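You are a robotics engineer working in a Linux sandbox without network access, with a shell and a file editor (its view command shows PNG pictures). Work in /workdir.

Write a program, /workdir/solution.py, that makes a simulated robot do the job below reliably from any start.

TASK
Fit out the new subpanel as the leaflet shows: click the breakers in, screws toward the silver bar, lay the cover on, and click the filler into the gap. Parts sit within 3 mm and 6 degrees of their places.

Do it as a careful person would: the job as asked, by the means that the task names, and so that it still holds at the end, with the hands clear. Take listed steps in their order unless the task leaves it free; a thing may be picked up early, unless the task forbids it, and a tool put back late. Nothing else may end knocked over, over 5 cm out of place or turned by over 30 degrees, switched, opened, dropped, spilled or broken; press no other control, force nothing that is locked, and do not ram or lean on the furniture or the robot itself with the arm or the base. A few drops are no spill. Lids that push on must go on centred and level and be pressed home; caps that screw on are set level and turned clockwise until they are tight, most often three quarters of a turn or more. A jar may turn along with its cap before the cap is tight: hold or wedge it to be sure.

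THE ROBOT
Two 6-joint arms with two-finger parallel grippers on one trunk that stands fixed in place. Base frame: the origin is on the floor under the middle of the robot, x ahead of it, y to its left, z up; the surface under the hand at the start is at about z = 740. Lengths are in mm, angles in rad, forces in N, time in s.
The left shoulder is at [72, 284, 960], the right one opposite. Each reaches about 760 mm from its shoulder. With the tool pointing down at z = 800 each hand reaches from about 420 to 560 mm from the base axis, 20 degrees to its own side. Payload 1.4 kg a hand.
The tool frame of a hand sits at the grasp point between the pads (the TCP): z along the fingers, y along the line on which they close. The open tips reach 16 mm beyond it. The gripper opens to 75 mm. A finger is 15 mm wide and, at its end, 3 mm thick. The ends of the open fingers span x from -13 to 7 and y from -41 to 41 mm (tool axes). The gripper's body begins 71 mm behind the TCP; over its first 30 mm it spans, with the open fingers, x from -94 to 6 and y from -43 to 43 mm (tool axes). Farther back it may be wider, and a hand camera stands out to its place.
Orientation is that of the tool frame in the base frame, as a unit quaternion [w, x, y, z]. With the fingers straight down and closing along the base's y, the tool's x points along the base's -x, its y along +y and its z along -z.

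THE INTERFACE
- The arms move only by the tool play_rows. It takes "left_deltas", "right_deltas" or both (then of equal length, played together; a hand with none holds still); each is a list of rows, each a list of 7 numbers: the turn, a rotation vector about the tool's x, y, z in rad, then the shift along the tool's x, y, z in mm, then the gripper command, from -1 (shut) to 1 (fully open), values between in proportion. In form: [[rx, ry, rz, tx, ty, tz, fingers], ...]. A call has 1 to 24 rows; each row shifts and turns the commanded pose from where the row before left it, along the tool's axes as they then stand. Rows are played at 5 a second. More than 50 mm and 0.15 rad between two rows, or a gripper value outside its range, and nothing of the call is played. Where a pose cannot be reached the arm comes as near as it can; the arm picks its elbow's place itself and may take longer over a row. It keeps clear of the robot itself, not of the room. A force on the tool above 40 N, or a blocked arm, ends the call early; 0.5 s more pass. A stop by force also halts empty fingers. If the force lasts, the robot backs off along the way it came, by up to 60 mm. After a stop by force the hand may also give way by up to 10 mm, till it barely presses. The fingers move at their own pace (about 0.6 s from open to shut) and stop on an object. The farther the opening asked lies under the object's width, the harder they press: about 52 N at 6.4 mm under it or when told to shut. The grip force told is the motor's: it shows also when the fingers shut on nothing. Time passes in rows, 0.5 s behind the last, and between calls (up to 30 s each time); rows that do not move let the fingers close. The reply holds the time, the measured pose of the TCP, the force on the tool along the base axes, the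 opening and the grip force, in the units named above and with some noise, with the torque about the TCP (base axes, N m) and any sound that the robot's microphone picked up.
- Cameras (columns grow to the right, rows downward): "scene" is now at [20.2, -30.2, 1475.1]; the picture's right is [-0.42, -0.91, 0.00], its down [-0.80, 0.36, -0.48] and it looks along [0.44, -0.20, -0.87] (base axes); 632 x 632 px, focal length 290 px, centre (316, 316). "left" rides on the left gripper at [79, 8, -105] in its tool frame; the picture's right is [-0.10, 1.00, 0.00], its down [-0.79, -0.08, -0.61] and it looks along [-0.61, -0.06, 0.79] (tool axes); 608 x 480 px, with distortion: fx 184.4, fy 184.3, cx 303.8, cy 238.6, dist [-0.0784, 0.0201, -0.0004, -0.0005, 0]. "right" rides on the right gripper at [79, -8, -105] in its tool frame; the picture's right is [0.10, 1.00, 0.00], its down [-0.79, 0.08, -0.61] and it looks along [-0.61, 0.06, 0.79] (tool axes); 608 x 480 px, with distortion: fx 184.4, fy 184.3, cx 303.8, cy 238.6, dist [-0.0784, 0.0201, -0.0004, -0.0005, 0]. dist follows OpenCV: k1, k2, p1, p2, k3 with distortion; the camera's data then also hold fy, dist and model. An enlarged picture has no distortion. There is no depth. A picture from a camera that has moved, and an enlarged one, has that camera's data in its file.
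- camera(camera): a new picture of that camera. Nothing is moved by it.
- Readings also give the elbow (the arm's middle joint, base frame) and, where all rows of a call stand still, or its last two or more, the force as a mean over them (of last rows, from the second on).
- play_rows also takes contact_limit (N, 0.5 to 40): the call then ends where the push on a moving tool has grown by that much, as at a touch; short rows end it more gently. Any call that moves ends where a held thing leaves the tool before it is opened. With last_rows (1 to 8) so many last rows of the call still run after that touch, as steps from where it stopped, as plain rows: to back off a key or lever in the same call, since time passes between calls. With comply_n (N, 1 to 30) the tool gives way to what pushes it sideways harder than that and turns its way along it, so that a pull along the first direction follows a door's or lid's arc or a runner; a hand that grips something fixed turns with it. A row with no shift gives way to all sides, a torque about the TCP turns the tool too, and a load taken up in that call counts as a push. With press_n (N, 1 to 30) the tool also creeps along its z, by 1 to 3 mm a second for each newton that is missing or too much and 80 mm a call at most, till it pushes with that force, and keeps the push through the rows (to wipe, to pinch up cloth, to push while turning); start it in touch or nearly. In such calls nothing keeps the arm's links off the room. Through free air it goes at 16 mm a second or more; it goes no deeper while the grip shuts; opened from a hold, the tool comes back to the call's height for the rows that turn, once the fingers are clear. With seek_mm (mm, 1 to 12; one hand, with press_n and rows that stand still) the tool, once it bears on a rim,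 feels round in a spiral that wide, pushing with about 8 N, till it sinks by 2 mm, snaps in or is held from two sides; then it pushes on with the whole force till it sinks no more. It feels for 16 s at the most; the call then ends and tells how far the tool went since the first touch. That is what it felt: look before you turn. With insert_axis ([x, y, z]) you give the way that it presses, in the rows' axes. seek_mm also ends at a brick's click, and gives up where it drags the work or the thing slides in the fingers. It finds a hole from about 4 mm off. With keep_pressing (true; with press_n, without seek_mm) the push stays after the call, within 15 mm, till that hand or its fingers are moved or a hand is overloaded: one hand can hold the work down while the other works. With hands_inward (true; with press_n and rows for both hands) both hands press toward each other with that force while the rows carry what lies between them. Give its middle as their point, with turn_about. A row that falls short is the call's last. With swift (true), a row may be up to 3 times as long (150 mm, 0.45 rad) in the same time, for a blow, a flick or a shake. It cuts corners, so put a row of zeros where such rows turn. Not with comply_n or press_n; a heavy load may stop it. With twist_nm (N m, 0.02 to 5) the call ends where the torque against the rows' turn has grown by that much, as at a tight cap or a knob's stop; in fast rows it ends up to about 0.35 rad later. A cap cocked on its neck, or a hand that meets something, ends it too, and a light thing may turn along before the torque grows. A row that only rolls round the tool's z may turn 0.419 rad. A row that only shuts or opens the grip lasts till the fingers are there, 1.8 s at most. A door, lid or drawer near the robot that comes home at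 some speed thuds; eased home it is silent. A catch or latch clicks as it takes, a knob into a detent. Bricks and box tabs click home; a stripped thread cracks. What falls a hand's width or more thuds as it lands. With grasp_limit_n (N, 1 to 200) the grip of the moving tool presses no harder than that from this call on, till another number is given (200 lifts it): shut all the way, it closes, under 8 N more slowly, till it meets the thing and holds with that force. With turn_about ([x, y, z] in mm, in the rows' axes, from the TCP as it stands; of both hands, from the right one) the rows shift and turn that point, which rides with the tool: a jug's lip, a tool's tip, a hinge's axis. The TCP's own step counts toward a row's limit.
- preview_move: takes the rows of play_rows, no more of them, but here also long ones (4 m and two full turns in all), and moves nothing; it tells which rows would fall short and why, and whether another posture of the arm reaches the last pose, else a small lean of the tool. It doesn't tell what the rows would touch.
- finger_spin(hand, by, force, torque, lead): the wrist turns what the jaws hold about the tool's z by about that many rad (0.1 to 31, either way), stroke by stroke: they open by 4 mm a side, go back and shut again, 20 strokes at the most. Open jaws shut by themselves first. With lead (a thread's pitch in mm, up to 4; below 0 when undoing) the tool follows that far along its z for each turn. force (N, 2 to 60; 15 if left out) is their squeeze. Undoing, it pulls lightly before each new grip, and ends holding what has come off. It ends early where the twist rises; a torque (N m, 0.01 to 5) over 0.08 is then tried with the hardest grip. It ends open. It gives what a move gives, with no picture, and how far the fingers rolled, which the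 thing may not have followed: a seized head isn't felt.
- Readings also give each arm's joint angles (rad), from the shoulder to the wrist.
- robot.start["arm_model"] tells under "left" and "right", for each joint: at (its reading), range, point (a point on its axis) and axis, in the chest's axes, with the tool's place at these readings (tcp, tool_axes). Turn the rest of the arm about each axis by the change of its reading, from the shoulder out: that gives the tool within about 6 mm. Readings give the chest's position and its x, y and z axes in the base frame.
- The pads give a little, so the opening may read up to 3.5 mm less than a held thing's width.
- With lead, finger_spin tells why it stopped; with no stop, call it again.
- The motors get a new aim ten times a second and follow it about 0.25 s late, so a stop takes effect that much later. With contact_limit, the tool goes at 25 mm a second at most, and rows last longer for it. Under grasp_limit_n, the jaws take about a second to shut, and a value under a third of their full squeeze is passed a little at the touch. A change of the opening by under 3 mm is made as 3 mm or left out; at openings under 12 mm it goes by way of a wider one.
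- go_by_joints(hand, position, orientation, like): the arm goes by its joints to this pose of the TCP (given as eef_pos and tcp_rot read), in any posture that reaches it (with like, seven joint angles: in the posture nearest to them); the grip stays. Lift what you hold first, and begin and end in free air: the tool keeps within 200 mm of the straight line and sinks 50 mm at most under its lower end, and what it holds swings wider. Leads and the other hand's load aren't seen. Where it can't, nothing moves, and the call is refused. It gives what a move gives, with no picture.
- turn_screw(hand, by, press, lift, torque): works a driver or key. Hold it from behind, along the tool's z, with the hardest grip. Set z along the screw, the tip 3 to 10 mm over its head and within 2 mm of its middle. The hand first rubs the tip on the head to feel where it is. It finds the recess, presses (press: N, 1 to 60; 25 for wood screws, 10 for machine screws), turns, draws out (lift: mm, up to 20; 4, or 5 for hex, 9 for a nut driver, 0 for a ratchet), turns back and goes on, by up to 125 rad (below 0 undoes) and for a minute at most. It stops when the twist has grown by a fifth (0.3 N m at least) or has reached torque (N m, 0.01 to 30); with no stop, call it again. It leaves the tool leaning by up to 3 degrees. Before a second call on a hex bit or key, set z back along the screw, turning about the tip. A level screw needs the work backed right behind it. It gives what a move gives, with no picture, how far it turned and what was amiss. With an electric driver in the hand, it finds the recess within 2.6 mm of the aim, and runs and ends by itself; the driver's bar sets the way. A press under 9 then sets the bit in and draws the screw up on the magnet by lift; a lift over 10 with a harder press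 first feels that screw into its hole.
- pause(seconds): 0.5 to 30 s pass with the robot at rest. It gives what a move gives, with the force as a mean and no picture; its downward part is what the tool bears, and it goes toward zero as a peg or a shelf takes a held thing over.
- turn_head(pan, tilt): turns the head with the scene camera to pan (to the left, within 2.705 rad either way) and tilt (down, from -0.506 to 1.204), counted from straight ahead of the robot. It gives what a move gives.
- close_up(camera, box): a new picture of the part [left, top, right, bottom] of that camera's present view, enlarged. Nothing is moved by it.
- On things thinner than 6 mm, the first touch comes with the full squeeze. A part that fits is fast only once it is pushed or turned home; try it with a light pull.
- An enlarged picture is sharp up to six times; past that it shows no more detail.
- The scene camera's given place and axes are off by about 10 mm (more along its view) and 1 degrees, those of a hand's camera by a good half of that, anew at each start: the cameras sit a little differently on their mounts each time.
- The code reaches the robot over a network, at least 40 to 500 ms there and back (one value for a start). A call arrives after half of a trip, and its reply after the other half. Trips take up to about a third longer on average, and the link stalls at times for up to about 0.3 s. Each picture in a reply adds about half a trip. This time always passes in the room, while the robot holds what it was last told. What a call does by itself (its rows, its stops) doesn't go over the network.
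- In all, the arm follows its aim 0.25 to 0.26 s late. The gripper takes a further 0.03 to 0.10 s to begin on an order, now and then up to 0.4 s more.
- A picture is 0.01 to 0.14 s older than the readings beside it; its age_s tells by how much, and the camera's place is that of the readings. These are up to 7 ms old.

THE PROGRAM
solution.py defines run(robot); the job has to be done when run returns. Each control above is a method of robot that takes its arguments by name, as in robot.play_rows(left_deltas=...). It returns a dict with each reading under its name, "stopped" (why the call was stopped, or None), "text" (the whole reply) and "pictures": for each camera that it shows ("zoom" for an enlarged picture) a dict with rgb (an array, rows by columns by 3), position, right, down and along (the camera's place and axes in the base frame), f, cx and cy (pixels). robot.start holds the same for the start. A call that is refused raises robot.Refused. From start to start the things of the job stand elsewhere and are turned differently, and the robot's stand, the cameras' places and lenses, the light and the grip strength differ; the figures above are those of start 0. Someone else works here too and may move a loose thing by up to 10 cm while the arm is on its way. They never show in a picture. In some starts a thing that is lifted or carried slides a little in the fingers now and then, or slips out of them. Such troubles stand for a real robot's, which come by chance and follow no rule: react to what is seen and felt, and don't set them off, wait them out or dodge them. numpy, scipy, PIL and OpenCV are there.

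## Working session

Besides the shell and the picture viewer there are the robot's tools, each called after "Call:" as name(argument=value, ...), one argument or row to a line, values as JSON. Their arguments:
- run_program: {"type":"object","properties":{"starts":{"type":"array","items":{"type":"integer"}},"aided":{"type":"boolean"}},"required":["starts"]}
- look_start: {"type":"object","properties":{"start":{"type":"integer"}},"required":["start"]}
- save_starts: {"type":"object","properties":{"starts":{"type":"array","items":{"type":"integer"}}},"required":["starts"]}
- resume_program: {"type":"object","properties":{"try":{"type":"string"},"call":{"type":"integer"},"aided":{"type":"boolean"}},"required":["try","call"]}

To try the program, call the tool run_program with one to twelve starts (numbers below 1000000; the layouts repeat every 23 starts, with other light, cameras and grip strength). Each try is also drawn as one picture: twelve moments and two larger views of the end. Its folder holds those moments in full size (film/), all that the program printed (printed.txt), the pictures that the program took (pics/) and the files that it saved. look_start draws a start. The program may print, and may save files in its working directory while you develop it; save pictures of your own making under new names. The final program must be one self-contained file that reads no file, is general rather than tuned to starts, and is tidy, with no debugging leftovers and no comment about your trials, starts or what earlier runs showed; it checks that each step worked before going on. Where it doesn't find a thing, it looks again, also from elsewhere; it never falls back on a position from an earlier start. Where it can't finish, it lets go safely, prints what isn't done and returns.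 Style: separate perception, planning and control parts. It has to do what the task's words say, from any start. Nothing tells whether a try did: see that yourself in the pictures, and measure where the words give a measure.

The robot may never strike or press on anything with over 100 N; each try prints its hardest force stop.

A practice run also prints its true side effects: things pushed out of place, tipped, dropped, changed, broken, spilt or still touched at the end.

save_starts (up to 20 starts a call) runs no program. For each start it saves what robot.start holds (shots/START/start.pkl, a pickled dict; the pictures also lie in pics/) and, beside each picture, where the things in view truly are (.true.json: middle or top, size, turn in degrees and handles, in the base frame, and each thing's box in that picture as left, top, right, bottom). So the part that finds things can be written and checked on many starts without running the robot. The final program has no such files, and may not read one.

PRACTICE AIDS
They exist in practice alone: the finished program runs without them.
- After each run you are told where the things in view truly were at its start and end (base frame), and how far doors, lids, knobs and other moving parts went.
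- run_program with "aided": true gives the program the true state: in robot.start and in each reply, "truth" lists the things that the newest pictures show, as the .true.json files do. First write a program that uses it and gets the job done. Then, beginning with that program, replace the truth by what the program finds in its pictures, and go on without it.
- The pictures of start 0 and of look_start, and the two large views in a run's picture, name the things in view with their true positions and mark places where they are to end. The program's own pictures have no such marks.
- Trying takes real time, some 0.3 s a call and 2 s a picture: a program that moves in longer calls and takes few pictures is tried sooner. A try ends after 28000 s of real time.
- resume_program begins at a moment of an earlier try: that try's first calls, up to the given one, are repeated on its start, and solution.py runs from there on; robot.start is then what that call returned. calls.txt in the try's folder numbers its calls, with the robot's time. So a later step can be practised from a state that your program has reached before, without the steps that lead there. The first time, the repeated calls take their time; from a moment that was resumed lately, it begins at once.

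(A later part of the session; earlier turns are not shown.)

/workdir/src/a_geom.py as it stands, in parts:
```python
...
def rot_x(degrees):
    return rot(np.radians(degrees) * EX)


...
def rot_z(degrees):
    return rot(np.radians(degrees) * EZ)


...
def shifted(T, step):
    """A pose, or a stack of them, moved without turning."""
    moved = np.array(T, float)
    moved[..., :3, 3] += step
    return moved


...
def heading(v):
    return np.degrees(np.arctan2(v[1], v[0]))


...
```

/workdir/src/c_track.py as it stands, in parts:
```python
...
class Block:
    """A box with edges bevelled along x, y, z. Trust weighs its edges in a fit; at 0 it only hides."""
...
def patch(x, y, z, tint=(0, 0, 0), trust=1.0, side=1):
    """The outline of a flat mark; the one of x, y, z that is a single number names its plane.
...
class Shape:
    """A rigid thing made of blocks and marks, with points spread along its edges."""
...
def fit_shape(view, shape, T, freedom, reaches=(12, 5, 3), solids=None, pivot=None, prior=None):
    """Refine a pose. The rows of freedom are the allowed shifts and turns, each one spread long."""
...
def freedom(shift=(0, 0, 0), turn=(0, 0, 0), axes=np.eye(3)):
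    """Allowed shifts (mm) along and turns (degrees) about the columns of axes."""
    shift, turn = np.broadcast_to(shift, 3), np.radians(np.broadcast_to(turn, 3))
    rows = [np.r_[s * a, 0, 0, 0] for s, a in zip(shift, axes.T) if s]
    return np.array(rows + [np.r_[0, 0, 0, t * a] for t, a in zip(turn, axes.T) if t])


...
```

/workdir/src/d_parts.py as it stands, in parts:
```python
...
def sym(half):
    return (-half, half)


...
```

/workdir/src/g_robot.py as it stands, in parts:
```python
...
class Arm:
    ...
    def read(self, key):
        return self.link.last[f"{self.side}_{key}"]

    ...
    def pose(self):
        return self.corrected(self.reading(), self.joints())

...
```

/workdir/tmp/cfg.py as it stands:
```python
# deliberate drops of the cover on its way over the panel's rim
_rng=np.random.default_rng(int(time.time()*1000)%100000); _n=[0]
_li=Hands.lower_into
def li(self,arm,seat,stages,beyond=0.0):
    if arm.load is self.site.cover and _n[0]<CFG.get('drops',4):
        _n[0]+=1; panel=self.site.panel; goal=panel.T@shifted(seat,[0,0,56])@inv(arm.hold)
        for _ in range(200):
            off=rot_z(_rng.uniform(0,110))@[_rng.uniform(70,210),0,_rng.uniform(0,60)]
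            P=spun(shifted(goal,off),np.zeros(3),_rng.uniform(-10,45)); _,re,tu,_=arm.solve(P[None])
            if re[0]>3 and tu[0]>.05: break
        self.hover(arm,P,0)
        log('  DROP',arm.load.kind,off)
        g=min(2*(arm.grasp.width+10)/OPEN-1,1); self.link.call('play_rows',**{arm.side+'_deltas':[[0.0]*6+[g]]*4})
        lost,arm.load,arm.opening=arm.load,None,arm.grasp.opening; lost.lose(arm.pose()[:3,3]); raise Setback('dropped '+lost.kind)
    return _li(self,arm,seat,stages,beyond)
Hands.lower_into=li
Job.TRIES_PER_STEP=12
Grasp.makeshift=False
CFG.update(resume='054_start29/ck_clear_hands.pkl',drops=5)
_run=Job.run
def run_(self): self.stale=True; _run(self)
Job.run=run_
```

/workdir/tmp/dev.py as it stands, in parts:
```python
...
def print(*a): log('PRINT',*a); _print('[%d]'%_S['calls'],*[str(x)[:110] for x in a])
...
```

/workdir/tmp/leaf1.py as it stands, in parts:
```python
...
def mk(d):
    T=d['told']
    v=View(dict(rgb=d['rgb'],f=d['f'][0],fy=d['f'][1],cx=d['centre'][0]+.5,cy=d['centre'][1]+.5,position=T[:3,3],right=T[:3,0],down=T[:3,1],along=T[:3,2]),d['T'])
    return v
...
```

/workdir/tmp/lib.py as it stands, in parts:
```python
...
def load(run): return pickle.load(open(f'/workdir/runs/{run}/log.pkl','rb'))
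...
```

```bash
cd /workdir && cat src/h_eyes.py && cat tmp/lf.py tmp/lf2.py tmp/lf4.py tmp/leaf1.py tmp/lib.py
```

```text
# ======================================================================================
# Perception: keeping track of things
# ======================================================================================

RESTING = np.r_[0.3, 0.3, 0.4, np.radians([0.3, 0.3, 0.3])]
NO_SOLIDS = np.zeros((0, 6, 4))


def zoom_box(lens, local, least):
    """The part of a picture that holds some points given in the camera's frame."""
    size = np.array([lens.width, lens.height], float)
    pixels = np.clip(lens.pixels(local[local[:, 2] > 0.35 * np.linalg.norm(local, axis=1)]), 0, size)
    if not len(pixels):
        return None
    share = np.clip((np.ptp(pixels, axis=0) / size).max(), least, 0.9)
    middle = np.clip((pixels.min(0) + pixels.max(0)) / 2, share * size / 2, (1 - share / 2) * size)
    return [*(middle - share * size / 2), *(middle + share * size / 2)]


def padded(points, margin):
    return (points[:, None] + margin * np.concatenate([np.eye(3), -np.eye(3)])).reshape(-1, 3)


def calibrate_mount(arm):
    """Find the camera's true place on the hand from the outline of the fingers."""
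    view = arm.snapshot([204, 170, 404, 328])
    view.T, outline = arm.mount_told, finger_outline(arm.read("finger_gap"))
    depths = [pose(None, view.T[:3, 2] * d) for d in range(-18, 19, 3)]
    fit = max((fit_shape(view, outline, T, freedom(6, 0.4), (8, 4, 3), pivot=view.T[:3, 3], prior=np.eye(4))
               for _, T in EdgeMaps(view, 3).best_shifts(outline, depths, 80)[:4]), key=lambda f: f.score)
    if fit.score > 0.6:
        arm.mount = inv(fit.T) @ arm.mount_told
    return fit.score > 0.6


class Eyes:
    """Keeps the belief about the things in step with what the cameras see."""

    def __init__(self, belief, things):
        self.belief, self.things = belief, things
        self.rng = np.random.default_rng(0)

    def screens(self, sensor, view, but):
        """Solids that may hide a thing from a camera."""
        solids = [sensor.screens(view, but)]
        for thing in self.things:
            if thing is not but and thing.anchor is not None:
                solids.append(moved_solids(thing.shape.solids, thing.T, 1.0))
        return np.concatenate(solids)

    def is_free(self, point):
        """Whether a point of the table lies outside the footprints of all known things."""
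        footprints = [cv2.convexHull(t.corners[:, :2].astype(np.float32)) for t in self.things if t.anchor is not None]
        return all(cv2.pointPolygonTest(footprint, point[:2].tolist(), True) < -6 for footprint in footprints)

    def shoot(self, arm, points, margin):
        camera = arm.pose() @ arm.mount
        return arm.snapshot(zoom_box(arm.lens, apply(inv(camera), padded(points, margin)), 0.25))

    def doubt(self, sensor, thing):
        return np.linalg.norm(self.belief.relation(sensor, thing, RESTING)[1][:, :3], 2)

    def best_fit(self, view, shape, T, spread, pivot, solids, slides=()):
        """The best fit within the spread round a pose; slides are tried along a shape that repeats in x."""
        refine = lambda start, reaches: fit_shape(view, shape, start, spread, reaches, solids, pivot, T)
        span = 3.5 * np.linalg.norm(spread[:, :3], 2) * view.f[0] / np.linalg.norm(pivot - view.T[:3, 3])
        starts = [T]
        if span > 8:
            trials = [T] + [nudged(T, x @ spread, pivot) for x in self.rng.normal(size=(24 if span < 60 else 60, 6))]
            starts += [found for _, found in EdgeMaps(view, 3).best_shifts(shape, trials, min(span, 150), solids)[:3]]
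        fits = [refine(start, (8, 4, 3)) for start in starts]
        fit = max((f for f in fits if f.sought > 0.35 * max(g.sought for g in fits)), key=lambda f: f.merit)
        if len(slides) and fit.score:
            poses = [shifted(fit.T, fit.T[:3, 0] * d) for d in slides]
            best = poses[Edges(view, shape, fit.T, 0, solids).ratings(poses).argmax()]
            fit = max(fit, refine(best, (3, 2)), key=lambda f: f.merit)
        return fit

    def look(self, sensor, thing, view=None, least=0.4):
        """Find a resting thing near where it is expected. Gives the picture, or None if it is not there."""
        if view is None:
            view = self.shoot(sensor, thing.corners, 20 + 2.5 * self.doubt(sensor, thing))
        solids = self.screens(sensor, view, thing)
        slides = np.arange(-30, 30.1, 0.75) if thing.kind == "panel" else ()
        for last in (False, True):
            H, spread = self.belief.relation(sensor, thing, RESTING)
            fit = self.best_fit(view, thing.shape, thing.T, spread, thing.middle, solids, slides)
            if last or fit.merit < 0.2 or not thing.reconsider(view, fit, solids):
                break
        if fit.merit < least:
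            return None
        self.belief.absorb(H, spread, fit.step, fit.information)
        sensor.aim(view)
        thing.examine(view, self.screens(sensor, view, thing))
        return view

    def read(self, sensor, leaflet, view):
        """The plan that a picture of the leaflet shows, or None."""
        spread, solids = self.belief.relation(sensor, leaflet, 5 * RESTING)[1], self.screens(sensor, view, leaflet)
        return read_plan(view, self.best_fit(view, leaflet.shape, leaflet.T, spread, leaflet.middle, solids).T)

    def choose(self, arm, thing, finds):
        """Of some (worth, pose) finds at one spot, put a thing at the one that a hand's camera bears out best."""
        view = self.shoot(arm, apply(finds[0][1], thing.shape.corners), 45)
        solids, totals = self.screens(arm, view, thing), []
        for worth, T in finds:
            thing.put(T, 8, 5, astray=True)
            spread = self.belief.relation(arm, thing, RESTING)[1]
            fit = self.best_fit(view, thing.shape, T, spread, thing.middle, solids)
            totals.append(worth + fit.merit + fit.found)
        T = finds[int(np.argmax(totals))][1]
        level = levelled(thing.shape, T)
        thing.put(T if level is None else level, 8, 5, astray=level is None)
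        thing.forget()
        return view if max(totals) > 2.0 else None

    def look_in_hand(self, arm, view=None, doubt=1.0):
        """Find how the load sits between the fingers."""
        shape = arm.load.shape
        if view is None:
            view = self.shoot(arm, apply(arm.pose() @ arm.hold, shape.corners), 15)
        spread = freedom((2 * doubt, 0.4, 2 * doubt), (1, 3 * doubt, 1), view.tool[:3, :3])
        fit = self.best_fit(view, shape, view.tool @ arm.hold, spread, apply(view.tool, PAD),
                            self.screens(arm, view, arm.load))
        if fit.merit < 0.35:
            return None
        arm.hold = inv(view.tool) @ fit.T
        return view
exec(open('tmp/lib.py').read())
import os
def pic(path):
    d=json.load(open(path[:-4]+'.json')); d['rgb']=np.array(Image.open(path).convert('RGB')); return View(d)
def tiles_of(run):
    fs=sorted(glob.glob(f'runs/{run}/pics/*_zoom.png'),key=lambda f:int(os.path.basename(f).split('_')[0]))[:8]
    return [pic(f) for f in fs]
class FakeEyes:
    def screens(self,*a): return NO_SOLIDS
exec(open('tmp/lf.py').read())
sh=leaflet_shape(); ims=[]
for run in sorted(glob.glob('runs/05[247]_start*')):
    fs=sorted(glob.glob(f'{run}/pics/*_scene.png'),key=lambda f:int(os.path.basename(f).split('_')[0]))
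    v=pic(fs[min(1,len(fs)-1)]); t0=time.time(); P=sheet_places(v,sh)
    im=draw(v,sh,P[0],scale=1); c=v.project(apply(P[0],[0,150,0])).astype(int)
    im=np.pad(im,((100,100),(100,100),(0,0)))[c[1]+35:c[1]+165,c[0]+10:c[0]+190].copy(); cv2.putText(im,run[5:].replace('_start',' '),(2,12),0,.4,(255,0,0),1); ims.append(im)
print(time.time()-t0)
tile(ims,'tmp/a.png',7)
__name__='x'
exec(open('tmp/leaf1.py').read())
D=[]
for s in S:
    d=pickle.load(open(f'runs/052_start{s}/leaf.pkl','rb')); v=mk(d['whole']); v.T=d['plan']['T']; D.append((v,d['T']))
res=[]
for W,H,tilt in itertools.product((210,212,214),(304,308,312,316),(58,61,64,67)):
    sh=Shape([Block(sym(W), (0, H), (-100, 0), trust=0)], patch(sym(W), (0, H), 0.1, tint=(1, 1, 1)), 6.0); sc=[]
    for v,T in D:
        T0=pose(rot_z(heading(T[:3,0]))@rot_x(tilt),T[:3,3])
        sc.append(max(fit_shape(v,sh,shifted(T0,[dx,0,0]),freedom((10,10,2),(.2,.2,4)),(12,6,3)).score for dx in (-16,-8,0)))
    res.append((np.mean(sc),np.min(sc),W,H,tilt))
for r in sorted(res)[::-1][:8]: print(np.round(r,2))
exec(open('tmp/lib.py').read())
import pickle
def mk(d):
    T=d['told']
    v=View(dict(rgb=d['rgb'],f=d['f'][0],fy=d['f'][1],cx=d['centre'][0]+.5,cy=d['centre'][1]+.5,position=T[:3,3],right=T[:3,0],down=T[:3,1],along=T[:3,2]),d['T'])
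    return v
S=[0,1,2,26,4,5,6,7,31,9,10,11]
if __name__=='__main__':
    ims=[]
    for s in S:
        d=pickle.load(open(f'runs/052_start{s}/leaf.pkl','rb'))
        v=mk(d['cell']); T=d['T']
        xs=np.arange(50,222,.5); ys=np.arange(160,-10,-.5)
        X,Y=np.meshgrid(xs,ys)
        P=apply(T,np.stack([X,Y,0*X],-1))
        im=v.sample(v.rgb,v.project(P)).copy()
        cv2.putText(im,str(s),(3,20),0,.7,(255,0,255),2)
        ims.append(im)
        print(s,v.rgb.shape,v.f,np.round(T[:3,3]), np.round(np.linalg.norm(v.project(apply(T,[[140,70,0]]))-v.project(apply(T,[[141,70,0]]))),2))
    cv2.imwrite('tmp/a.png',np.vstack([np.hstack(ims[i:i+4]) for i in range(0,12,4)])[...,::-1])
for _f in ('a_geom','b_kin','c_track','d_parts','e_hand','e2_colour','f_belief','h_eyes','k_survey','k2_hunt','i_plan','j_route','l_push','m_site','g_robot','n_skills','o_job'): exec(open(f'/workdir/src/{_f}.py').read())
import pickle,json,time,sys,glob
from PIL import Image
np.set_printoptions(precision=2,suppress=True,linewidth=200)
def quat_R(q): return Rotation.from_quat([q[1],q[2],q[3],q[0]]).as_matrix()
def load(run): return pickle.load(open(f'/workdir/runs/{run}/log.pkl','rb'))
def tile(ims,out,cols=3,scale=1):
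    H=max(i.shape[0] for i in ims);W=max(i.shape[1] for i in ims);rows=(len(ims)+cols-1)//cols
    M=np.zeros((H*rows,W*min(cols,len(ims)),3),np.uint8)
    for k,i in enumerate(ims): M[(k//cols)*H:(k//cols)*H+i.shape[0],(k%cols)*W:(k%cols)*W+i.shape[1]]=i
    if scale!=1: M=cv2.resize(M,None,fx=scale,fy=scale,interpolation=cv2.INTER_AREA)
    Image.fromarray(M).save(out)
def gam(im,g=.6): return (255*(im/255.)**g).astype(np.uint8)
def draw(view,shape,T,im=None,col=(0,255,0),solids=None,scale=1,g=.7):
    if im is None: im=cv2.resize(gam(view.rgb,g),None,fx=scale,fy=scale,interpolation=cv2.INTER_CUBIC)
    e=Edges(view,shape,T,3,solids)
    for p in e.pixels: cv2.circle(im,tuple(np.round(((p+.5)*scale-.5)*16).astype(int)),10,col,-1,cv2.LINE_AA,4)
    return im
def truth_pose(t): return pose(rot_z(t['yaw']),[t['centre'][0],t['centre'][1],740])
def calibrate(view,mount,opening):
    v=view; v.T=mount; sh=finger_outline(opening); em=EdgeMaps(v,3)
    c=em.best_shifts(sh,[pose(None,mount[:3,2]*d) for d in range(-15,16,3)],70)
    f=max((fit_shape(v,sh,T,freedom(5,.5),(8,4,3),pivot=mount[:3,3],prior=np.eye(4)) for s,T in c[:3]),key=lambda f:f.score)
    return inv(f.T)@mount,f.score
```

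```bash
cd /workdir && : > tmp/cfg.py && cat > tmp/lf4.py <<'E'
__name__='x'
exec(open('tmp/leaf1.py').read())
D=[]
for s in S:
    d=pickle.load(open(f'runs/052_start{s}/leaf.pkl','rb')); v=mk(d['whole']); D.append((v,d['T']))
    print(s,np.round(v.T[:3,3]),np.round(d['whole']['told'][:3,3]),np.round(d['T'][:3,3]),round(heading(d['T'][:3,0]),1),round(np.degrees(np.arccos(d['T'][2,2])),1))
res=[]
for W,H,tilt in itertools.product((210,213),(300,305,310,315),(58,61,64,67)):
    sh=Shape([Block(sym(W), (0, H), (-100, 0), trust=0)], patch(sym(W), (0, H), 0.1, tint=(1, 1, 1)), 6.0); sc=[]
    for v,T in D:
        T0=pose(rot_z(heading(T[:3,0]))@rot_x(tilt),T[:3,3])
        sc.append(max(fit_shape(v,sh,shifted(T0,[dx,0,0]),freedom((10,10,2),(.2,.2,4)),(12,6,3)).score for dx in (-16,-8,0,8)))
    res.append((np.mean(sc),np.min(sc),W,H,tilt))
for r in sorted(res)[::-1][:12]: print(np.round(r,2))
E
time python tmp/lf4.py; cat src/c_track.py | sed -n 1,376p
```

```text
0 [  32.  -10. 1494.] [  35.  -12. 1484.] [ 719. -317.  740.] -99.5 64.0
1 [  32.  -13. 1486.] [  35.  -12. 1484.] [771. -93. 740.] -85.3 64.0
2 [  25.  -10. 1499.] [  35.  -12. 1484.] [ 691. -282.  740.] -85.1 64.0
26 [  35.  -11. 1479.] [  34.  -12. 1484.] [ 747. -131.  740.] -89.7 64.0
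4 [  32.  -14. 1501.] [  35.  -12. 1484.] [ 727. -146.  740.] -91.2 64.0
5 [  32.  -15. 1478.] [  34.  -12. 1484.] [ 754. -307.  740.] -97.0 64.0
6 [  33.  -14. 1473.] [  34.  -12. 1484.] [ 754. -175.  740.] -98.9 64.0
7 [  34.  -15. 1478.] [  34.  -12. 1484.] [ 752. -146.  740.] -88.1 64.0
31 [  34.  -14. 1485.] [  35.  -12. 1484.] [ 719. -343.  740.] -90.4 64.0
9 [  34.  -13. 1476.] [  34.  -12. 1484.] [795. -63. 740.] -90.2 64.0
10 [  30.  -14. 1480.] [  34.  -12. 1484.] [ 730. -295.  740.] -88.9 64.0
11 [  33.  -14. 1472.] [  35.  -12. 1484.] [ 740. -227.  740.] -85.4 64.0
[  0.85   0.68 213.   305.    61.  ]
[  0.84   0.7  210.   300.    61.  ]
[  0.78   0.65 213.   305.    58.  ]
[  0.77   0.68 210.   305.    61.  ]
[  0.75   0.67 213.   300.    61.  ]
[  0.74   0.6  210.   305.    64.  ]
[  0.74   0.59 210.   300.    58.  ]
[  0.74   0.58 213.   310.    61.  ]
[  0.72   0.67 210.   310.    61.  ]
[  0.72   0.61 210.   305.    58.  ]
[  0.71   0.58 213.   305.    64.  ]
[  0.71   0.65 213.   300.    64.  ]
# ======================================================================================
# Perception: pictures, shapes and the fitting of a shape's edges to a picture
# ======================================================================================

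EDGE_WORTH = 0.15


class View:
    """A picture and the camera that took it."""

    def __init__(self, picture, T=None):
        self.rgb = picture["rgb"]
        self.height, self.width = self.rgb.shape[:2]
        self.f = np.array([picture["f"], picture.get("fy", picture["f"])], float)
        self.centre = np.array([picture["cx"], picture["cy"]], float) - 0.5
        self.dist = np.array(picture.get("dist", np.zeros(5)), float)
        u, _, vt = np.linalg.svd(np.stack([picture[k] for k in ("right", "down", "along")], 1))
        self.told = pose(u @ vt, picture["position"])
        self.T = self.told if T is None else T
        self.tone = blurred(np.log(self.rgb.astype(np.float32) + 24), 0.7)

    def pixels(self, local):
        """Pixels of points given in the camera's own frame."""
        xy = local[..., :2] / np.maximum(local[..., 2:], 1e-3)
        if self.dist.any():
            k1, k2, p1, p2, _ = self.dist
            x, y = xy[..., 0], xy[..., 1]
            r2 = x * x + y * y
            scale = 1 + k1 * r2 + k2 * r2 * r2
            xy = np.stack([x * scale + 2 * p1 * x * y + p2 * (r2 + 2 * x * x),
                           y * scale + p1 * (r2 + 2 * y * y) + 2 * p2 * x * y], -1)
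        return xy * self.f + self.centre

    def project(self, points):
        return self.pixels(apply(inv(self.T), points))

    def inside(self, pixels, margin=2):
        return ((pixels >= margin) & (pixels <= np.array([self.width, self.height]) - 1 - margin)).all(-1)

    def on_plane(self, pixels, height):
        """Where the rays through undistorted pixels meet a level plane."""
        xy = (np.asarray(pixels, float) - self.centre) / self.f
        rays = np.concatenate([xy, np.ones_like(xy[..., :1])], -1) @ self.T[:3, :3].T
        return self.T[:3, 3] + rays * (height - self.T[2, 3]) / rays[..., 2:]

    def sample(self, image, pixels):
        flat = np.asarray(pixels, np.float32).reshape(-1, 2)
        rows = -(-len(flat) // 1024)
        grid = np.resize(flat, (max(rows, 1), 1024, 2))
        values = cv2.remap(image, grid, None, cv2.INTER_LINEAR, borderMode=cv2.BORDER_REPLICATE)
        values = values.reshape(grid.shape[0] * 1024, -1)[:len(flat)]
        return values.reshape(np.shape(pixels)[:-1] + image.shape[2:])


class Block:
    """A box with edges bevelled along x, y, z. Trust weighs its edges in a fit; at 0 it only hides."""

    def __init__(self, x, y, z, bevel=0.0, trust=1.0, frame=None):
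        self.low, self.high = np.array([x, y, z], float).T
        self.bevel, self.trust = np.broadcast_to(bevel, 3), trust
        self.frame = np.eye(4) if frame is None else frame
        self.middle = apply(self.frame, (self.low + self.high) / 2)
        self.half = (self.high - self.low) / 2
        self.axes = self.frame[:3, :3]

    def moved(self, T):
        return Block(*np.stack([self.low, self.high], 1), self.bevel, self.trust, T @ self.frame)

    def depth(self, points):
        """Signed distance of points from the box."""
        d = np.abs((points - self.middle) @ self.axes) - self.half
        return np.linalg.norm(np.maximum(d, 0), axis=-1) + np.minimum(d.max(-1), 0)

    def planes(self):
        normals = np.concatenate([self.axes.T, -self.axes.T])
        return np.column_stack([normals, normals @ self.middle + np.tile(self.half, 2)])

    def corners(self):
        signs = np.array([[a, b, c] for a in (-1, 1) for b in (-1, 1) for c in (-1, 1)])
        return self.middle + (signs * self.half) @ self.axes.T

    def skin(self, step, inset):
        """Points spread over the faces, and the normal at each."""
        points, normals = [], []
        for k, sign in itertools.product(range(3), (1, -1)):
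            lines = [np.linspace(inset - h, h - inset, 2 + int(2 * h / step)) for h in self.half]
            lines[k] = [sign * self.half[k]]
            points.append(np.stack(np.meshgrid(*lines), -1).reshape(-1, 3) @ self.axes.T + self.middle)
            normals.append(np.tile(sign * self.axes[:, k], (len(points[-1]), 1)))
        return np.concatenate(points), np.concatenate(normals)


def patch(x, y, z, tint=(0, 0, 0), trust=1.0, side=1):
    """The outline of a flat mark; the one of x, y, z that is a single number names its plane.

    The tint tells in which colours the mark outshines its ground, where that is known.
    """
    spans = [np.broadcast_to(np.array(v, float), 2) for v in (x, y, z)]
    flat = int(np.argmin([abs(s[1] - s[0]) for s in spans]))
    a, b = [(flat + 1) % 3, (flat + 2) % 3][::side]
    corners = np.zeros((4, 3))
    corners[:, flat] = spans[flat][0]
    corners[:, a], corners[:, b] = spans[a][[0, 1, 1, 0]], spans[b][[0, 0, 1, 1]]
    return [(corners[k], corners[(k + 1) % 4], side * np.eye(3)[flat], trust, unit(tint)) for k in range(4)]


class Shape:
    """A rigid thing made of blocks and marks, with points spread along its edges."""

    def __init__(self, blocks, marks=(), spacing=4.0):
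        self.blocks, self.marks, self.spacing = blocks, list(marks), spacing
        self.solids = np.array([b.planes() for b in blocks])
        self.corners = np.concatenate([b.corners() for b in blocks])
        self.middle = (self.corners.min(0) + self.corners.max(0)) / 2
        self.size = np.linalg.norm(np.ptp(self.corners, axis=0))
        rows = []
        for block in blocks:
            if block.trust:
                rows += [row + (np.zeros(3),) for row in self.block_edges(block)]
        for start, end, normal, trust, tint in marks:
            rows += [(p, unit(end - start), normal, normal, 0, trust, tint) for p in self.spread(start, end)]
        self.plain = blocks[0].skin(0.3 * np.median(blocks[0].half), 0.5 * blocks[0].half.min())
        self.points, self.tangents, self.face_a, self.face_b, self.bevel, self.trust, self.tints = (
            np.array(column, float) for column in zip(*rows))

    def joined(self, other, T):
        """This shape with another fixed to it at pose T."""
        marks = [(*apply(T, [a, b]), T[:3, :3] @ normal, *rest) for a, b, normal, *rest in other.marks]
        return Shape(self.blocks + [b.moved(T) for b in other.blocks], self.marks + marks, self.spacing)

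    def spread(self, start, end):
        count = max(1, round(np.linalg.norm(end - start) / self.spacing))
        return start + np.outer((np.arange(count) + 0.5) / count, end - start)

    def depth(self, points):
        return np.min([b.depth(points) for b in self.blocks], 0)

    def block_edges(self, block):
        rows = []
        for k in range(3):
            i, j = (k + 1) % 3, (k + 2) % 3
            along = block.axes[:, k]
            if block.half[k] < 2:
                continue
            for a in (block.axes[:, i], -block.axes[:, i]):
                for b in (block.axes[:, j], -block.axes[:, j]):
                    middle = block.middle + a * block.half[i] + b * block.half[j]
                    points = self.spread(middle - along * block.half[k], middle + along * block.half[k])
                    beside_a, beside_b, beyond = (self.depth(points + 0.2 * d) < 0 for d in (a - b, b - a, a + b))
                    for p, sa, sb, sc in zip(points, beside_a, beside_b, beyond):
                        if not (sa or sb or sc):
                            rows.append((p, along, a, b, block.bevel[k], block.trust))
                        elif sc and sa != sb:
                            face = a if sb else b
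                            rows.append((p + 0.05 * (face - (b if sb else a)), along, face, face, 0, 0.3 * block.trust))
        return rows

    def edges_seen(self, eye, solids=None):
        """Indices, places and weights of the edge points that an eye in the shape's frame sees."""
        toward = unit(eye - self.points)
        a, b = np.sum(toward * self.face_a, 1), np.sum(toward * self.face_b, 1)
        front = np.maximum(a, b) > 0.03
        both = np.minimum(a, b) > 0.03
        share = np.where(both, 0.5, ((a > b) == (a + b > 0)).astype(float))[:, None]
        points = self.points - self.bevel[:, None] * (share * self.face_a + (1 - share) * self.face_b)
        index = np.flatnonzero(front)
        starts = (self.points + 0.15 * (self.face_a + self.face_b))[index]
        hidden = blocked(starts, eye, self.solids)
        if solids is not None and len(solids):
            hidden |= blocked(starts, eye, solids)
        index = index[~hidden]
        weights = self.trust * np.where(both & (self.bevel > 0), 0.5, 1.0)
        return index, points[index], weights[index]


def mismatch(shape, A, B):
    """How far a shape's corners at one pose lie from the nearest of them at another, at the most."""
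    return np.linalg.norm(apply(A, shape.corners)[:, None] - apply(B, shape.corners), axis=-1).min(1).max()


def moved_solids(solids, T, grow=0.0):
    normals = solids[..., :3] @ T[:3, :3].T
    return np.concatenate([normals, (solids[..., 3] + normals @ T[:3, 3] + grow)[..., None]], -1)


def hindrance(points, eye, solids):
    """How far (0 to 1) along the line from each point to the eye the last of the convex solids ends."""
    normals, offsets = solids[..., :3].astype(np.float32), solids[..., 3].astype(np.float32)
    out_start = np.einsum("skd,pd->psk", normals, points.astype(np.float32), optimize=True) - offsets
    out_eye = normals @ eye.astype(np.float32) - offsets
    change = out_start - out_eye
    t = out_start / np.where(np.abs(change) < 1e-6, 1e-6, change)
    enter = np.maximum(np.where(change > -1e-6, t, 0).max(-1), 0)
    leave = np.minimum(np.where(change <= -1e-6, t, 1).min(-1), 1)
    return np.where(enter < leave, leave, 0).max(-1)


def blocked(points, eye, solids):
    return hindrance(points, eye, solids) > 0


def outline_mask(size, pixels):
    """Which pixels of a picture lie within the outline of some."""
    outline = cv2.convexHull(np.round(pixels).astype(np.int32))
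    return cv2.fillConvexPoly(np.zeros(size, np.uint8), outline, 1) > 0


def blurred(image, width):
    return cv2.GaussianBlur(image, (0, 0), width)


def face_pixels(view, shape, T, skin, solids):
    """The pixels of those points on a shape's faces that are seen."""
    points, normals = skin
    eye = apply(inv(T), view.T[:3, 3])
    points = (points + 0.2 * normals)[np.sum(normals * unit(eye - points), 1) > 0.15]
    seen = ~blocked(points, eye, shape.solids)
    if solids is not None and len(solids):
        seen &= ~blocked(apply(T, points), view.T[:3, 3], solids)
    pixels = view.project(apply(T, points[seen]))
    return pixels[view.inside(pixels)]


def saturate(contrast):
    return contrast ** 2 / (contrast ** 2 + 0.14 ** 2)


class Edges:
    """The visible edge points of a shape at one pose, and the picture's edges across each."""

    def __init__(self, view, shape, T, reach, solids=None):
        self.view = view
        to_shape = inv(T)
        others = None if solids is None or not len(solids) else moved_solids(solids, to_shape)
        index, points, weights = shape.edges_seen(apply(to_shape, view.T[:3, 3]), others)
        local = inv(view.T) @ T
        here = apply(local, points)
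        pixels = view.pixels(here)
        along = view.pixels(apply(local, points + 0.5 * shape.tangents[index])) - pixels
        length = 2 * shape.spacing * np.linalg.norm(along, axis=1)
        keep = (here[:, 2] > 25) & view.inside(pixels) & (length > 0.8)
        self.tints, self.points, self.pixels = shape.tints[index[keep]], points[keep], pixels[keep]
        self.weights = weights[keep] * np.minimum(length[keep] / 4, 1)
        self.along, self.length = unit(along[keep]), length[keep]
        self.across = self.along[:, ::-1] * [-1, 1]
        self.reach = reach

    def search(self, choices=4):
        """Offsets (px) and strengths (0 to 1) of the strongest edges across each point."""
        steps = np.arange(-self.reach - 2, self.reach + 3, dtype=float)
        spread = np.linspace(-0.5, 0.5, 5) * np.clip(self.length, 3, 12)[:, None]
        grid = (self.pixels[:, None, None] + steps[:, None, None] * self.across[:, None, None]
                + spread[:, None, :, None] * self.along[:, None, None])
        profile = np.sort(self.view.sample(self.view.tone, grid), 2)[:, :, 1:-1].mean(2)
        slope = self.contrast(profile[:, :-2] - profile[:, 2:])
        left, middle, right = slope[:, :-2], slope[:, 1:-1], slope[:, 2:]
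        peaks = np.where((middle > left) & (middle >= right), middle, 0)
        shift = 0.5 * (left - right) / np.minimum(left - 2 * middle + right, -1e-6)
        best = np.argsort(-peaks, 1)[:, :choices]
        offsets = np.take_along_axis(steps[2:-2] + np.clip(shift, -0.5, 0.5), best, 1)
        peaks = np.take_along_axis(peaks, best, 1)
        return offsets, saturate(peaks)

    def contrast(self, steps):
        """How much each point's steps in tone look like the edge expected there."""
        tinted = np.maximum(np.einsum("psc,pc->ps", steps, self.tints), 0)
        return np.where(self.tints.any(1)[:, None], tinted, np.linalg.norm(steps, axis=-1))

    def ratings(self, poses):
        """The share of these points that lie on an edge of the picture, for each of some poses nearby."""
        pixels = np.stack([self.view.project(apply(T, self.points)) for T in poses], 1)
        side = lambda k: self.view.sample(self.view.tone, pixels + k * self.across[:, None])
        strength = saturate(self.contrast(side(-1) - side(1))) * self.view.inside(pixels)
        return self.weights @ strength / max(self.weights.sum(), 1e-9)

    def offsets(self, T):
        return np.sum((self.view.project(apply(T, self.points)) - self.pixels) * self.across, 1)


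class Fit:
    """A fitted pose, with the shares of edges that were sought and found. Quality needs them in every direction."""

    def __init__(self, T, step, information, found=0.0, sought=1e-6, least=0.0):
        self.T, self.step, self.information = T, step, information
        self.found, self.sought, self.score = found, sought, found / sought
        self.merit = self.score - 0.004 * step @ step
        self.quality = min(self.score, 1.25 * least)


def fit_shape(view, shape, T, freedom, reaches=(12, 5, 3), solids=None, pivot=None, prior=None):
    """Refine a pose. The rows of freedom are the allowed shifts and turns, each one spread long."""
    prior = T if prior is None else prior
    pivot = apply(prior, shape.middle) if pivot is None else pivot
    place = lambda x: nudged(prior, x @ freedom, pivot)
    x = np.linalg.lstsq(freedom.T, twist_between(prior, T, pivot), rcond=None)[0]
    identity = np.eye(len(x))
    for reach in reaches:
        edges = Edges(view, shape, place(x), reach, solids)
        if edges.weights.sum() < 4:
            return Fit(prior, 0 * x, identity)
        found, strength = edges.search()
        J = np.stack([edges.offsets(place(x + 1e-2 * e)) / 1e-2 for e in identity], 1)
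        weights = edges.weights * EDGE_WORTH
        start = x.copy()
        for width in np.geomspace(0.55 * reach, max(0.2 * reach, 0.7), 7):
            miss = found - (J @ (x - start))[:, None]
            belief = strength * np.exp(-0.5 * (miss / width) ** 2)
            share = belief / (belief.sum(1, keepdims=True) + 0.15) * weights[:, None] / min(width, 2) ** 2
            information = (J.T * share.sum(1)) @ J + identity
            x = x + np.linalg.solve(information, J.T @ (share * miss).sum(1) - x)
    miss = found - (J @ (x - start))[:, None]
    support = (strength * np.exp(-0.5 * (miss / 1.3) ** 2)).max(1) * edges.weights
    met, sought = ((edges.across.T * w) @ edges.across for w in (support, edges.weights))
    least = np.linalg.eigvals(np.linalg.solve(sought + np.eye(2), met)).real.min()
    whole = shape.trust.sum()
    return Fit(place(x), x, information, support.sum() / whole, edges.weights.sum() / whole, least)


def freedom(shift=(0, 0, 0), turn=(0, 0, 0), axes=np.eye(3)):
    """Allowed shifts (mm) along and turns (degrees) about the columns of axes."""
    shift, turn = np.broadcast_to(shift, 3), np.radians(np.broadcast_to(turn, 3))
    rows = [np.r_[s * a, 0, 0, 0] for s, a in zip(shift, axes.T) if s]
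    return np.array(rows + [np.r_[0, 0, 0, t * a] for t, a in zip(turn, axes.T) if t])


class EdgeMaps:
    """A shrunk picture's edges by direction, to try many poses quickly. The last map counts against any edge."""

    BINS = 12

    def __init__(self, view, shrink):
        self.view, self.shrink = view, shrink
        small = blurred(view.tone, 0.35 * shrink)[::shrink, ::shrink]
        dx, dy = cv2.Sobel(small, -1, 1, 0) / 4, cv2.Sobel(small, -1, 0, 1) / 4
        xx, yy, xy = (dx * dx).sum(2), (dy * dy).sum(2), (dx * dy).sum(2)
        power = np.hypot(xx - yy, 2 * xy)
        direction = np.arctan2(2 * xy, xx - yy)
        strength = power / (power + 0.2 ** 2)
        shares = [np.maximum(np.cos(direction - 2 * np.pi * k / self.BINS), 0) ** 3 for k in range(self.BINS)]
        self.maps = np.array([blurred(strength * share, 0.8) for share in shares] + [-strength], np.float32)

    def erase(self, points):
        """Leave out the edges within the outline of some points."""
        self.maps[:, outline_mask(self.maps.shape[1:], self.view.project(points) / self.shrink)] = 0

    def best_shifts(self, shape, poses, span, solids=None, normal=None, plain=0.0):
        """Each pose, slid by up to span pixels to where it fits best, with its score; best first.

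        With plain, edges within the shape's faces count against it by that weight.
        """
        view, n = self.view, int(np.ceil(span / self.shrink))
        padded = np.pad(self.maps, ((0, 0), (n, n + 1), (n, n + 1)))
        windows = np.lib.stride_tricks.sliding_window_view(padded, (2 * n + 1, 2 * n + 1), (1, 2))
        results = []
        for T in poses:
            edges = Edges(view, shape, T, 0, solids)
            if edges.weights.sum() < 4:
                continue
            every = slice(None, None, 1 + len(edges.points) // 300)
            pixels, weights = edges.pixels[every], edges.weights[every] / edges.weights[every].sum()
            angle = np.arctan2(edges.across[every, 1], edges.across[every, 0])
            bins = np.round(angle / np.pi * self.BINS).astype(int) % self.BINS
            if plain:
                inner = face_pixels(view, shape, T, shape.plain, solids)
                pixels, bins = np.concatenate([pixels, inner]), np.r_[bins, [self.BINS] * len(inner)].astype(int)
                weights = np.r_[weights, [plain / (len(inner) + 1)] * len(inner)]
            column, row = np.round(pixels / self.shrink).astype(int).T
            scores = np.tensordot(weights.astype(np.float32), windows[bins, row, column], 1)
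            dv, du = np.unravel_index(scores.argmax(), scores.shape)
            middle = apply(T, edges.points.mean(0))
            plane = view.T[:3, 2] if normal is None else normal
            sideways = np.linalg.svd(plane[None])[2][1:]
            per_mm = view.project(middle + sideways) - view.project(middle)
            step = np.linalg.solve(per_mm.T, (np.array([du, dv]) - n) * self.shrink) @ sideways
            results.append((float(scores.max()), shifted(T, step)))
        return sorted(results, key=lambda r: -r[0])
real	0m19.575s
user	0m18.900s
sys	0m0.259s
```

```bash
cd /workdir && ls shots | head -40; ls shots/0 shots/0/pics; python - <<'E'
import json,glob
f=sorted(glob.glob('/workdir/shots/0/pics/*scene*.true.json'))[0]
d=json.load(open(f))
for t in (d if isinstance(d,list) else d.get('things',d)):
    print(t)
E
```

```text
0
1
10
11
2
3
4
5
6
7
8
9
shots/0:
pics
start.pkl

shots/0/pics:
000_left.json
000_left.png
000_left.true.json
000_right.json
000_right.png
000_right.true.json
000_scene.json
000_scene.png
000_scene.true.json
{'name': 'new subpanel', 'centre': [429.0, -278.0, 774.0], 'size': [304.0, 200.0, 69.0], 'yaw': -6.0, 'tilt': 0, 'foot_top_z': [740.0, 809.0], 'box': [292, 239, 395, 353]}
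{'name': 'subpanel cover', 'centre': [726.0, 78.0, 750.0], 'size': [314.0, 210.0, 21.0], 'yaw': -5.0, 'tilt': 0, 'foot_top_z': [740.0, 761.0], 'box': [159, 225, 239, 298]}
{'name': 'double breaker', 'centre': [486.0, 134.0, 765.0], 'size': [50.0, 76.0, 75.0], 'yaw': -97.0, 'tilt': 90, 'foot_top_z': [740.0, 790.0], 'box': [178, 316, 209, 345]}
{'name': 'twenty amp breaker', 'centre': [328.0, 104.0, 752.0], 'size': [25.0, 76.0, 75.0], 'yaw': -103.0, 'tilt': 90, 'foot_top_z': [740.0, 765.0], 'box': [199, 358, 235, 394]}
{'name': 'fifteen amp breaker', 'centre': [582.0, -536.0, 752.0], 'size': [25.0, 76.0, 75.0], 'yaw': 64.0, 'tilt': 90, 'foot_top_z': [740.0, 765.0], 'box': [376, 225, 402, 250]}
{'name': 'ground fault breaker', 'centre': [473.0, -8.0, 752.0], 'size': [25.0, 76.0, 75.0], 'yaw': -87.0, 'tilt': 90, 'foot_top_z': [740.0, 765.0], 'box': [230, 302, 247, 330]}
{'name': 'twenty amp breaker', 'centre': [332.0, -65.0, 752.0], 'size': [25.0, 76.0, 75.0], 'yaw': -158.0, 'tilt': 90, 'foot_top_z': [740.0, 765.0], 'box': [264, 334, 297, 363]}
{'name': 'fifteen amp breaker', 'centre': [617.0, -704.0, 752.0], 'size': [25.0, 76.0, 75.0], 'yaw': -145.0, 'tilt': 90, 'foot_top_z': [740.0, 765.0], 'box': [407, 203, 435, 224]}
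{'name': 'fifteen amp breaker', 'centre': [427.0, -566.0, 752.0], 'size': [25.0, 76.0, 75.0], 'yaw': 78.0, 'tilt': 90, 'foot_top_z': [740.0, 765.0], 'box': [408, 254, 434, 281]}
{'name': 'twenty amp breaker', 'centre': [281.0, -635.0, 752.0], 'size': [25.0, 76.0, 75.0], 'yaw': -108.0, 'tilt': 90, 'foot_top_z': [740.0, 765.0], 'box': [451, 279, 481, 309]}
{'name': 'filler plate', 'centre': [483.0, -796.0, 750.0], 'size': [25.0, 50.0, 20.0], 'yaw': -177.0, 'tilt': 0, 'foot_top_z': [740.0, 760.0], 'box': [459, 229, 476, 240]}
```

```bash
cd /workdir && sed -i 's/itertools.product((210,213),(300,305,310,315),(58,61,64,67))/itertools.product((210,211.5,213,214.5),(298,300,302,304,306),(59,60,61,62))/' tmp/lf4.py && python tmp/lf4.py | tail -12; grep -n "leaflet\|64" src/m_site.py src/f_belief.py src/g_robot.py src/n_skills.py src/j_route.py src/l_push.py; cat src/m_site.py
```

```text
[  0.88   0.7  213.   306.    60.  ]
[  0.86   0.7  211.5  304.    60.  ]
[  0.86   0.65 211.5  304.    61.  ]
[  0.85   0.6  213.   306.    61.  ]
[  0.85   0.65 210.   302.    61.  ]
[  0.85   0.7  214.5  306.    60.  ]
[  0.84   0.7  213.   304.    60.  ]
[  0.84   0.69 211.5  302.    60.  ]
[  0.84   0.7  210.   300.    61.  ]
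[  0.84   0.67 210.   300.    60.  ]
[  0.84   0.7  213.   306.    59.  ]
[  0.84   0.64 210.   302.    60.  ]
src/m_site.py:23:        self.leaflet, self.panel = Thing(belief, "leaflet", leaflet_shape()), Thing(belief, "panel", panel_shape())
src/m_site.py:25:        self.things = [self.leaflet, self.panel, self.cover, self.filler]
src/m_site.py:169:        things = [t for t in self.placed() if t not in (self.panel, self.leaflet)]
src/j_route.py:198:                near = np.linalg.norm(places[:, :2, 3] - arm.kin.base[:2], axis=1) < 640
# ======================================================================================
# Planning: the things on the table, and what to do with them next
# ======================================================================================

# The hands keep off the robot's own stand, and out of the room beyond the table.
BOUNDS = [Block((-200, 160), sym(420), (0, 900)), Block((950, 1100), sym(1500), (0, 2000))]
COVER_SEAT = pose(None, [0, 0, 60.0])


def breaker_seat(slot):
    return pose(None, [slot_x(slot), SLOT_LINE, SLOT_FLOOR - 0.8])


def filler_seat(slot):
    return pose(None, [slot_x(slot), SLOT_LINE + 0.25, 71.3])


class Site:
    """The things of the job. A part that is in its seat becomes a piece of the panel."""

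    def __init__(self, belief, arms):
        self.belief, self.arms = belief, arms
        self.leaflet, self.panel = Thing(belief, "leaflet", leaflet_shape()), Thing(belief, "panel", panel_shape())
        self.cover, self.filler = Thing(belief, "cover", cover_shape()), Filler(belief, "filler", filler_shape())
        self.things = [self.leaflet, self.panel, self.cover, self.filler]
        self.plan, self.gap_slot, self.seated = {}, None, []
        self.routers, self.all_holds, self.spots, self.top_grip = {}, {}, None, 0.5

    def take_plan(self, plan):
        """Note what goes in each slot, and so which breakers there are to find."""
        single, double = breaker_shape(12.6), breaker_shape(25.2)
        self.gap_slot = next(slot for slot, kind in plan.items() if kind == "filler")
        self.plan = {slot: kind for slot, kind in plan.items() if kind != "filler"}
        for kind in self.plan.values():
            self.things.append(Breaker(self.belief, kind, double if kind == "double" else single))

    def placed(self):
        return [t for t in self.things if t.anchor is not None]

    def loose(self, kind):
        return [t for t in self.things if t.kind == kind]

    def loose_breakers(self):
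        return [t for t in self.things if isinstance(t, Breaker)]

    def sort_breakers(self):
        """Deal the kinds out anew among the loose breakers, by all that has been seen of them."""
        breakers = self.loose_breakers()
        costs = np.reshape([b.misfits[other.kind] + 1e3 * (b.shape is not other.shape) - 0.1 * (b is other)
                            for b in breakers for other in breakers], (len(breakers),) * 2)
        for breaker, kind in zip(breakers, [breakers[k].kind for k in linear_sum_assignment(costs)[1]]):
            breaker.kind = kind

    def attach(self, part, seat):
        self.things.remove(part)
        self.seated.append((part, seat))
        self.panel.shape = self.panel.shape.joined(part.shape, seat)

    def taken(self, seat):
        return any(np.allclose(seat, other) for _, other in self.seated)

    def filled(self):
        return [slot for slot in self.plan if self.taken(breaker_seat(slot))]

    def obstacles(self, *but, more=()):
        blocks = [b.moved(T) for t, T in ((t, t.T) for t in self.placed() if t not in but) for b in t.shape.blocks]
        return Obstacles([*blocks, *more, *BOUNDS])

    def obstacles_beside(self, part):
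        """The obstacles to picking a part up. What a fallen one lies on cannot reach up into it, so it gets leeway."""
        blocks = [b.moved(t.T) for t in self.placed() if t is not part for b in t.shape.blocks]
        leeway = pose(None, -EZ * part.astray * (25.0 if part is self.cover else 2.5))
        return Obstacles([*(b.moved(leeway) for b in blocks), *BOUNDS])

    def obstacles_round(self, seat):
        """The obstacles without the part in a seat."""
        blocks = [b.moved(self.panel.T) for b in self.panel.shape.blocks if not np.allclose(b.frame, seat)]
        return self.obstacles(self.panel, more=blocks)

    def room_to_lie(self, part):
        """A measure of the room that a part has at a stack of poses. The panel's fins go into a breaker."""
        blocks = [b.moved(self.panel.T) for b in self.panel.shape.blocks if b.half[0] > HALF_FIN + 0.1]
        obstacles, body = self.obstacles(self.panel, more=blocks), filled(part.shape, 20)
        return lambda poses: obstacles.room(poses, body)

    def mark_spots(self):
        """Spots for setting things down: in easy reach, and between things that stand on the table."""
        y = np.concatenate([t.corners[:, 1] for t in self.placed()])
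        grid = np.array(list(itertools.product(range(270, 586, 45), np.arange(y.min() + 60, y.max() - 80, 45))))
        reach = np.min([np.linalg.norm(grid - arm.kin.base[:2], axis=1) for arm in self.arms], 0)
        self.spots = grid[reach < 540]

    def router(self, part):
        if part.shape not in self.routers:
            rests = [UPRIGHT, ON_SIDE, ON_SIDE.T] if isinstance(part, Breaker) else [UPRIGHT]
            grasps = {"cover": cover_grasps, "filler": filler_grasps}.get(part.kind, breaker_grasps)(part.shape)
            self.routers[part.shape] = Router(self.arms, part.shape, grasps, rests, self.spots)
        return self.routers[part.shape]

    def odd_hold(self, part):
        """For a part that lies in an odd way: the cost, arm and grasp of the best hold to lift it and tip it flat."""
        if part.shape not in self.all_holds:
            grasps = (odd_breaker_grasps if isinstance(part, Breaker) else odd_filler_grasps)(part.shape)
            self.all_holds[part.shape] = Holds(self.arms, self.router(part).grasps + grasps)
        holds, obstacles = self.all_holds[part.shape], self.obstacles(part)
        costs = holds.costs_at(part.T, self.obstacles_beside(part))
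        options = [(3 * cost + self.leaning_place(arm, part, grasp, inv(grasp.T), obstacles, 2)[0], arm, grasp)
                   for cost, (arm, grasp) in zip(costs, holds.holds) if np.isfinite(cost)]
        return min(options, key=lambda option: option[0], default=(np.inf, None, None))

    def leaning_place(self, arm, part, grasp, hold, obstacles, spots=15):
        """The cost and the pose on the table from which a held part best tips into a usual way of lying."""
        room = obstacles.clearance(np.insert(self.spots, 2, TABLE + 30, 1)[:, None], 0.0, cap=120, table=False)
        away = np.abs(np.linalg.norm(self.spots - arm.kin.base[:2], axis=1) - 400)
        best, edge = (np.inf, None), brink(self.spots, self.spots)
        ups = (POSTURES @ hold[:3, :3])[:, 2]
        rests = tipped(part.shape, ups)
        usual = np.maximum(rests[:, 2], np.abs(rests[:, 0]) if isinstance(part, Breaker) else -1)
        angles = np.arccos(np.minimum([usual, np.sum(ups * rests, 1)], 1))
        tipping = 3 * angles[0] + 2.5 * angles[1] + 4 * POSTURES[:, 2, 1] ** 2
        for k in np.argsort(0.3 * away + 100 * edge - room)[:spots]:
            turns = rot_z(heading(self.spots[k] - arm.kin.base[:2])) @ POSTURES @ hold[:3, :3]
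            places = np.array([resting(part.shape, R, self.spots[k]) for R in turns])
            tools = places @ inv(hold)
            costs = tipping + strain(arm, tools) + crowding(arm, obstacles, tools, grasp)
            cost = costs.min() + shortfall(room[k], 55, 110) + edge[k]
            if cost < best[0]:
                best = (cost, places[costs.argmin()])
        return best

    def lies_oddly(self, part):
        usual = part.T[2, 2] > 0.9 or isinstance(part, Breaker) and abs(part.T[2, 0]) > 0.9
        return part is not self.cover and (part.astray or not usual)

    def seats(self):
        """The seats that are still free, each with a part for it."""
        seats = [(kind, breaker_seat(slot)) for slot, kind in self.plan.items()]
        seats += [("cover", COVER_SEAT), ("filler", filler_seat(self.gap_slot))]
        return [(self.loose(kind)[0], seat) for kind, seat in seats if not self.taken(seat)]

    def handy_panel_pose(self):
        """Where the panel should stand so that every seat is in easy reach."""
        steps = np.array([(x, y, 0) for x in range(0, -161, -20) for y in (0, -30, 30)])
        places = shifted(np.tile(self.panel.T, (len(steps), 1, 1)), steps)
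        worst = np.zeros(len(places))
        for part, seat in self.seats():
            costs = [strain(arm, places @ seat @ grasp.T, 80) + grasp.penalty + 2 * (1 + grasp.T[2, 2])
                     for arm, grasp in self.router(part).holds if grasp.T[2, 2] < -0.8]
            worst = np.maximum(worst, np.minimum(np.min(costs, 0), 5))
        distance = np.linalg.norm(steps, axis=1)
        return places[np.argmin(worst + 0.004 * distance + 0.3 * (distance > 0))]

    def slot_order(self):
        """The slots from one end of the row to the other, whichever way leaves the hands more room."""
        def cost(order):
            total, before = 0.0, []
            for slot in order:
                part, T = self.loose(self.plan[slot])[0], self.panel.T @ breaker_seat(slot)
                obstacles = self.obstacles(*self.loose_breakers(), more=before)
                total += min(self.router(part).costs_at(T, obstacles, 80).min(), 9)
                before = before + [b.moved(T) for b in part.shape.blocks]
            return total
        return min(sorted(self.plan), sorted(self.plan, reverse=True), key=cost)

    def in_the_way(self, goal):
        """The lane that the panel sweeps on its way to a goal, and the loose things in it."""
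        X, Y = np.abs(self.panel.shape.corners).max(0)[:2] + 12
        lane = [Block(sym(X), sym(Y), (0, 60), frame=blend(self.panel.T, goal, t)) for t in (0.25, 0.5, 0.75, 1)]
        things = [t for t in self.placed() if t not in (self.panel, self.leaflet)]
        body = filled(self.panel.shape, 10)
        way = np.array([blend(self.panel.T, goal, t) for t in np.linspace(0, 1, 9)])
        rooms = [Obstacles([b.moved(t.T) for b in t.shape.blocks]).room(way, body, table=False) for t in things]
        return lane, [t for t, room in zip(things, rooms) if room.min() < min(room[0] - 1, 14)]

    def push_for(self, thing, wish):
        """The plan of the best push for a thing, or None."""
        blocks, length = thing.shape.blocks, {"panel": 130, "cover": 90, "filler": 30}.get(thing.kind, 50)
        if thing is self.panel:
            blocks = blocks[:4]
        faces = faces_of(thing, blocks, 16 if thing is self.panel else 14, thing not in (self.panel, self.cover))
        return plan_push(self.arms, thing, faces, self.obstacles(thing), wish, length, self.top_grip)

    def toward_hands(self, part):
        """A wish for a thing to lie nearer to an arm and in the open; of the cover, one end of its window first."""
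        radius, obstacles = np.linalg.norm(np.ptp(part.corners, axis=0)[:2]) / 2.8, self.obstacles(part)
        base = min((a.kin.base[:2] for a in self.arms), key=lambda b: np.linalg.norm(part.middle[:2] - b))
        ends = np.array([[x, SLOT_LINE, 0, 1] for x in sym(130)]).T
        low, high = self.spots.min(0), self.spots.max(0)

        def wish(poses):
            middles = (poses @ np.r_[part.shape.middle, 1])[:, :2]
            reach = np.linalg.norm(middles - base, axis=1)
            room = obstacles.room(poses, np.array([[*part.shape.middle, radius]]), cap=70, table=False)
            outside = np.linalg.norm(middles - np.clip(middles, low, high + [300, 0]), axis=1)
            cost = np.abs(reach - np.clip(reach, 330, 430)) + 0.5 * (70 - room) + outside
            if part is self.cover:
                cost += 2 * np.maximum(np.linalg.norm((poses @ ends)[:, :2] - base[:, None], axis=1).min(1) - 540, 0)
            return cost
        return wish

    def toward_pose(self, goal):
        def wish(poses):
            turn = np.linalg.norm(poses[:, :3, 0] - goal[:3, 0], axis=1)
            return np.linalg.norm(poses[:, :3, 3] - goal[:3, 3], axis=1) + 120 * turn
        return wish
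```

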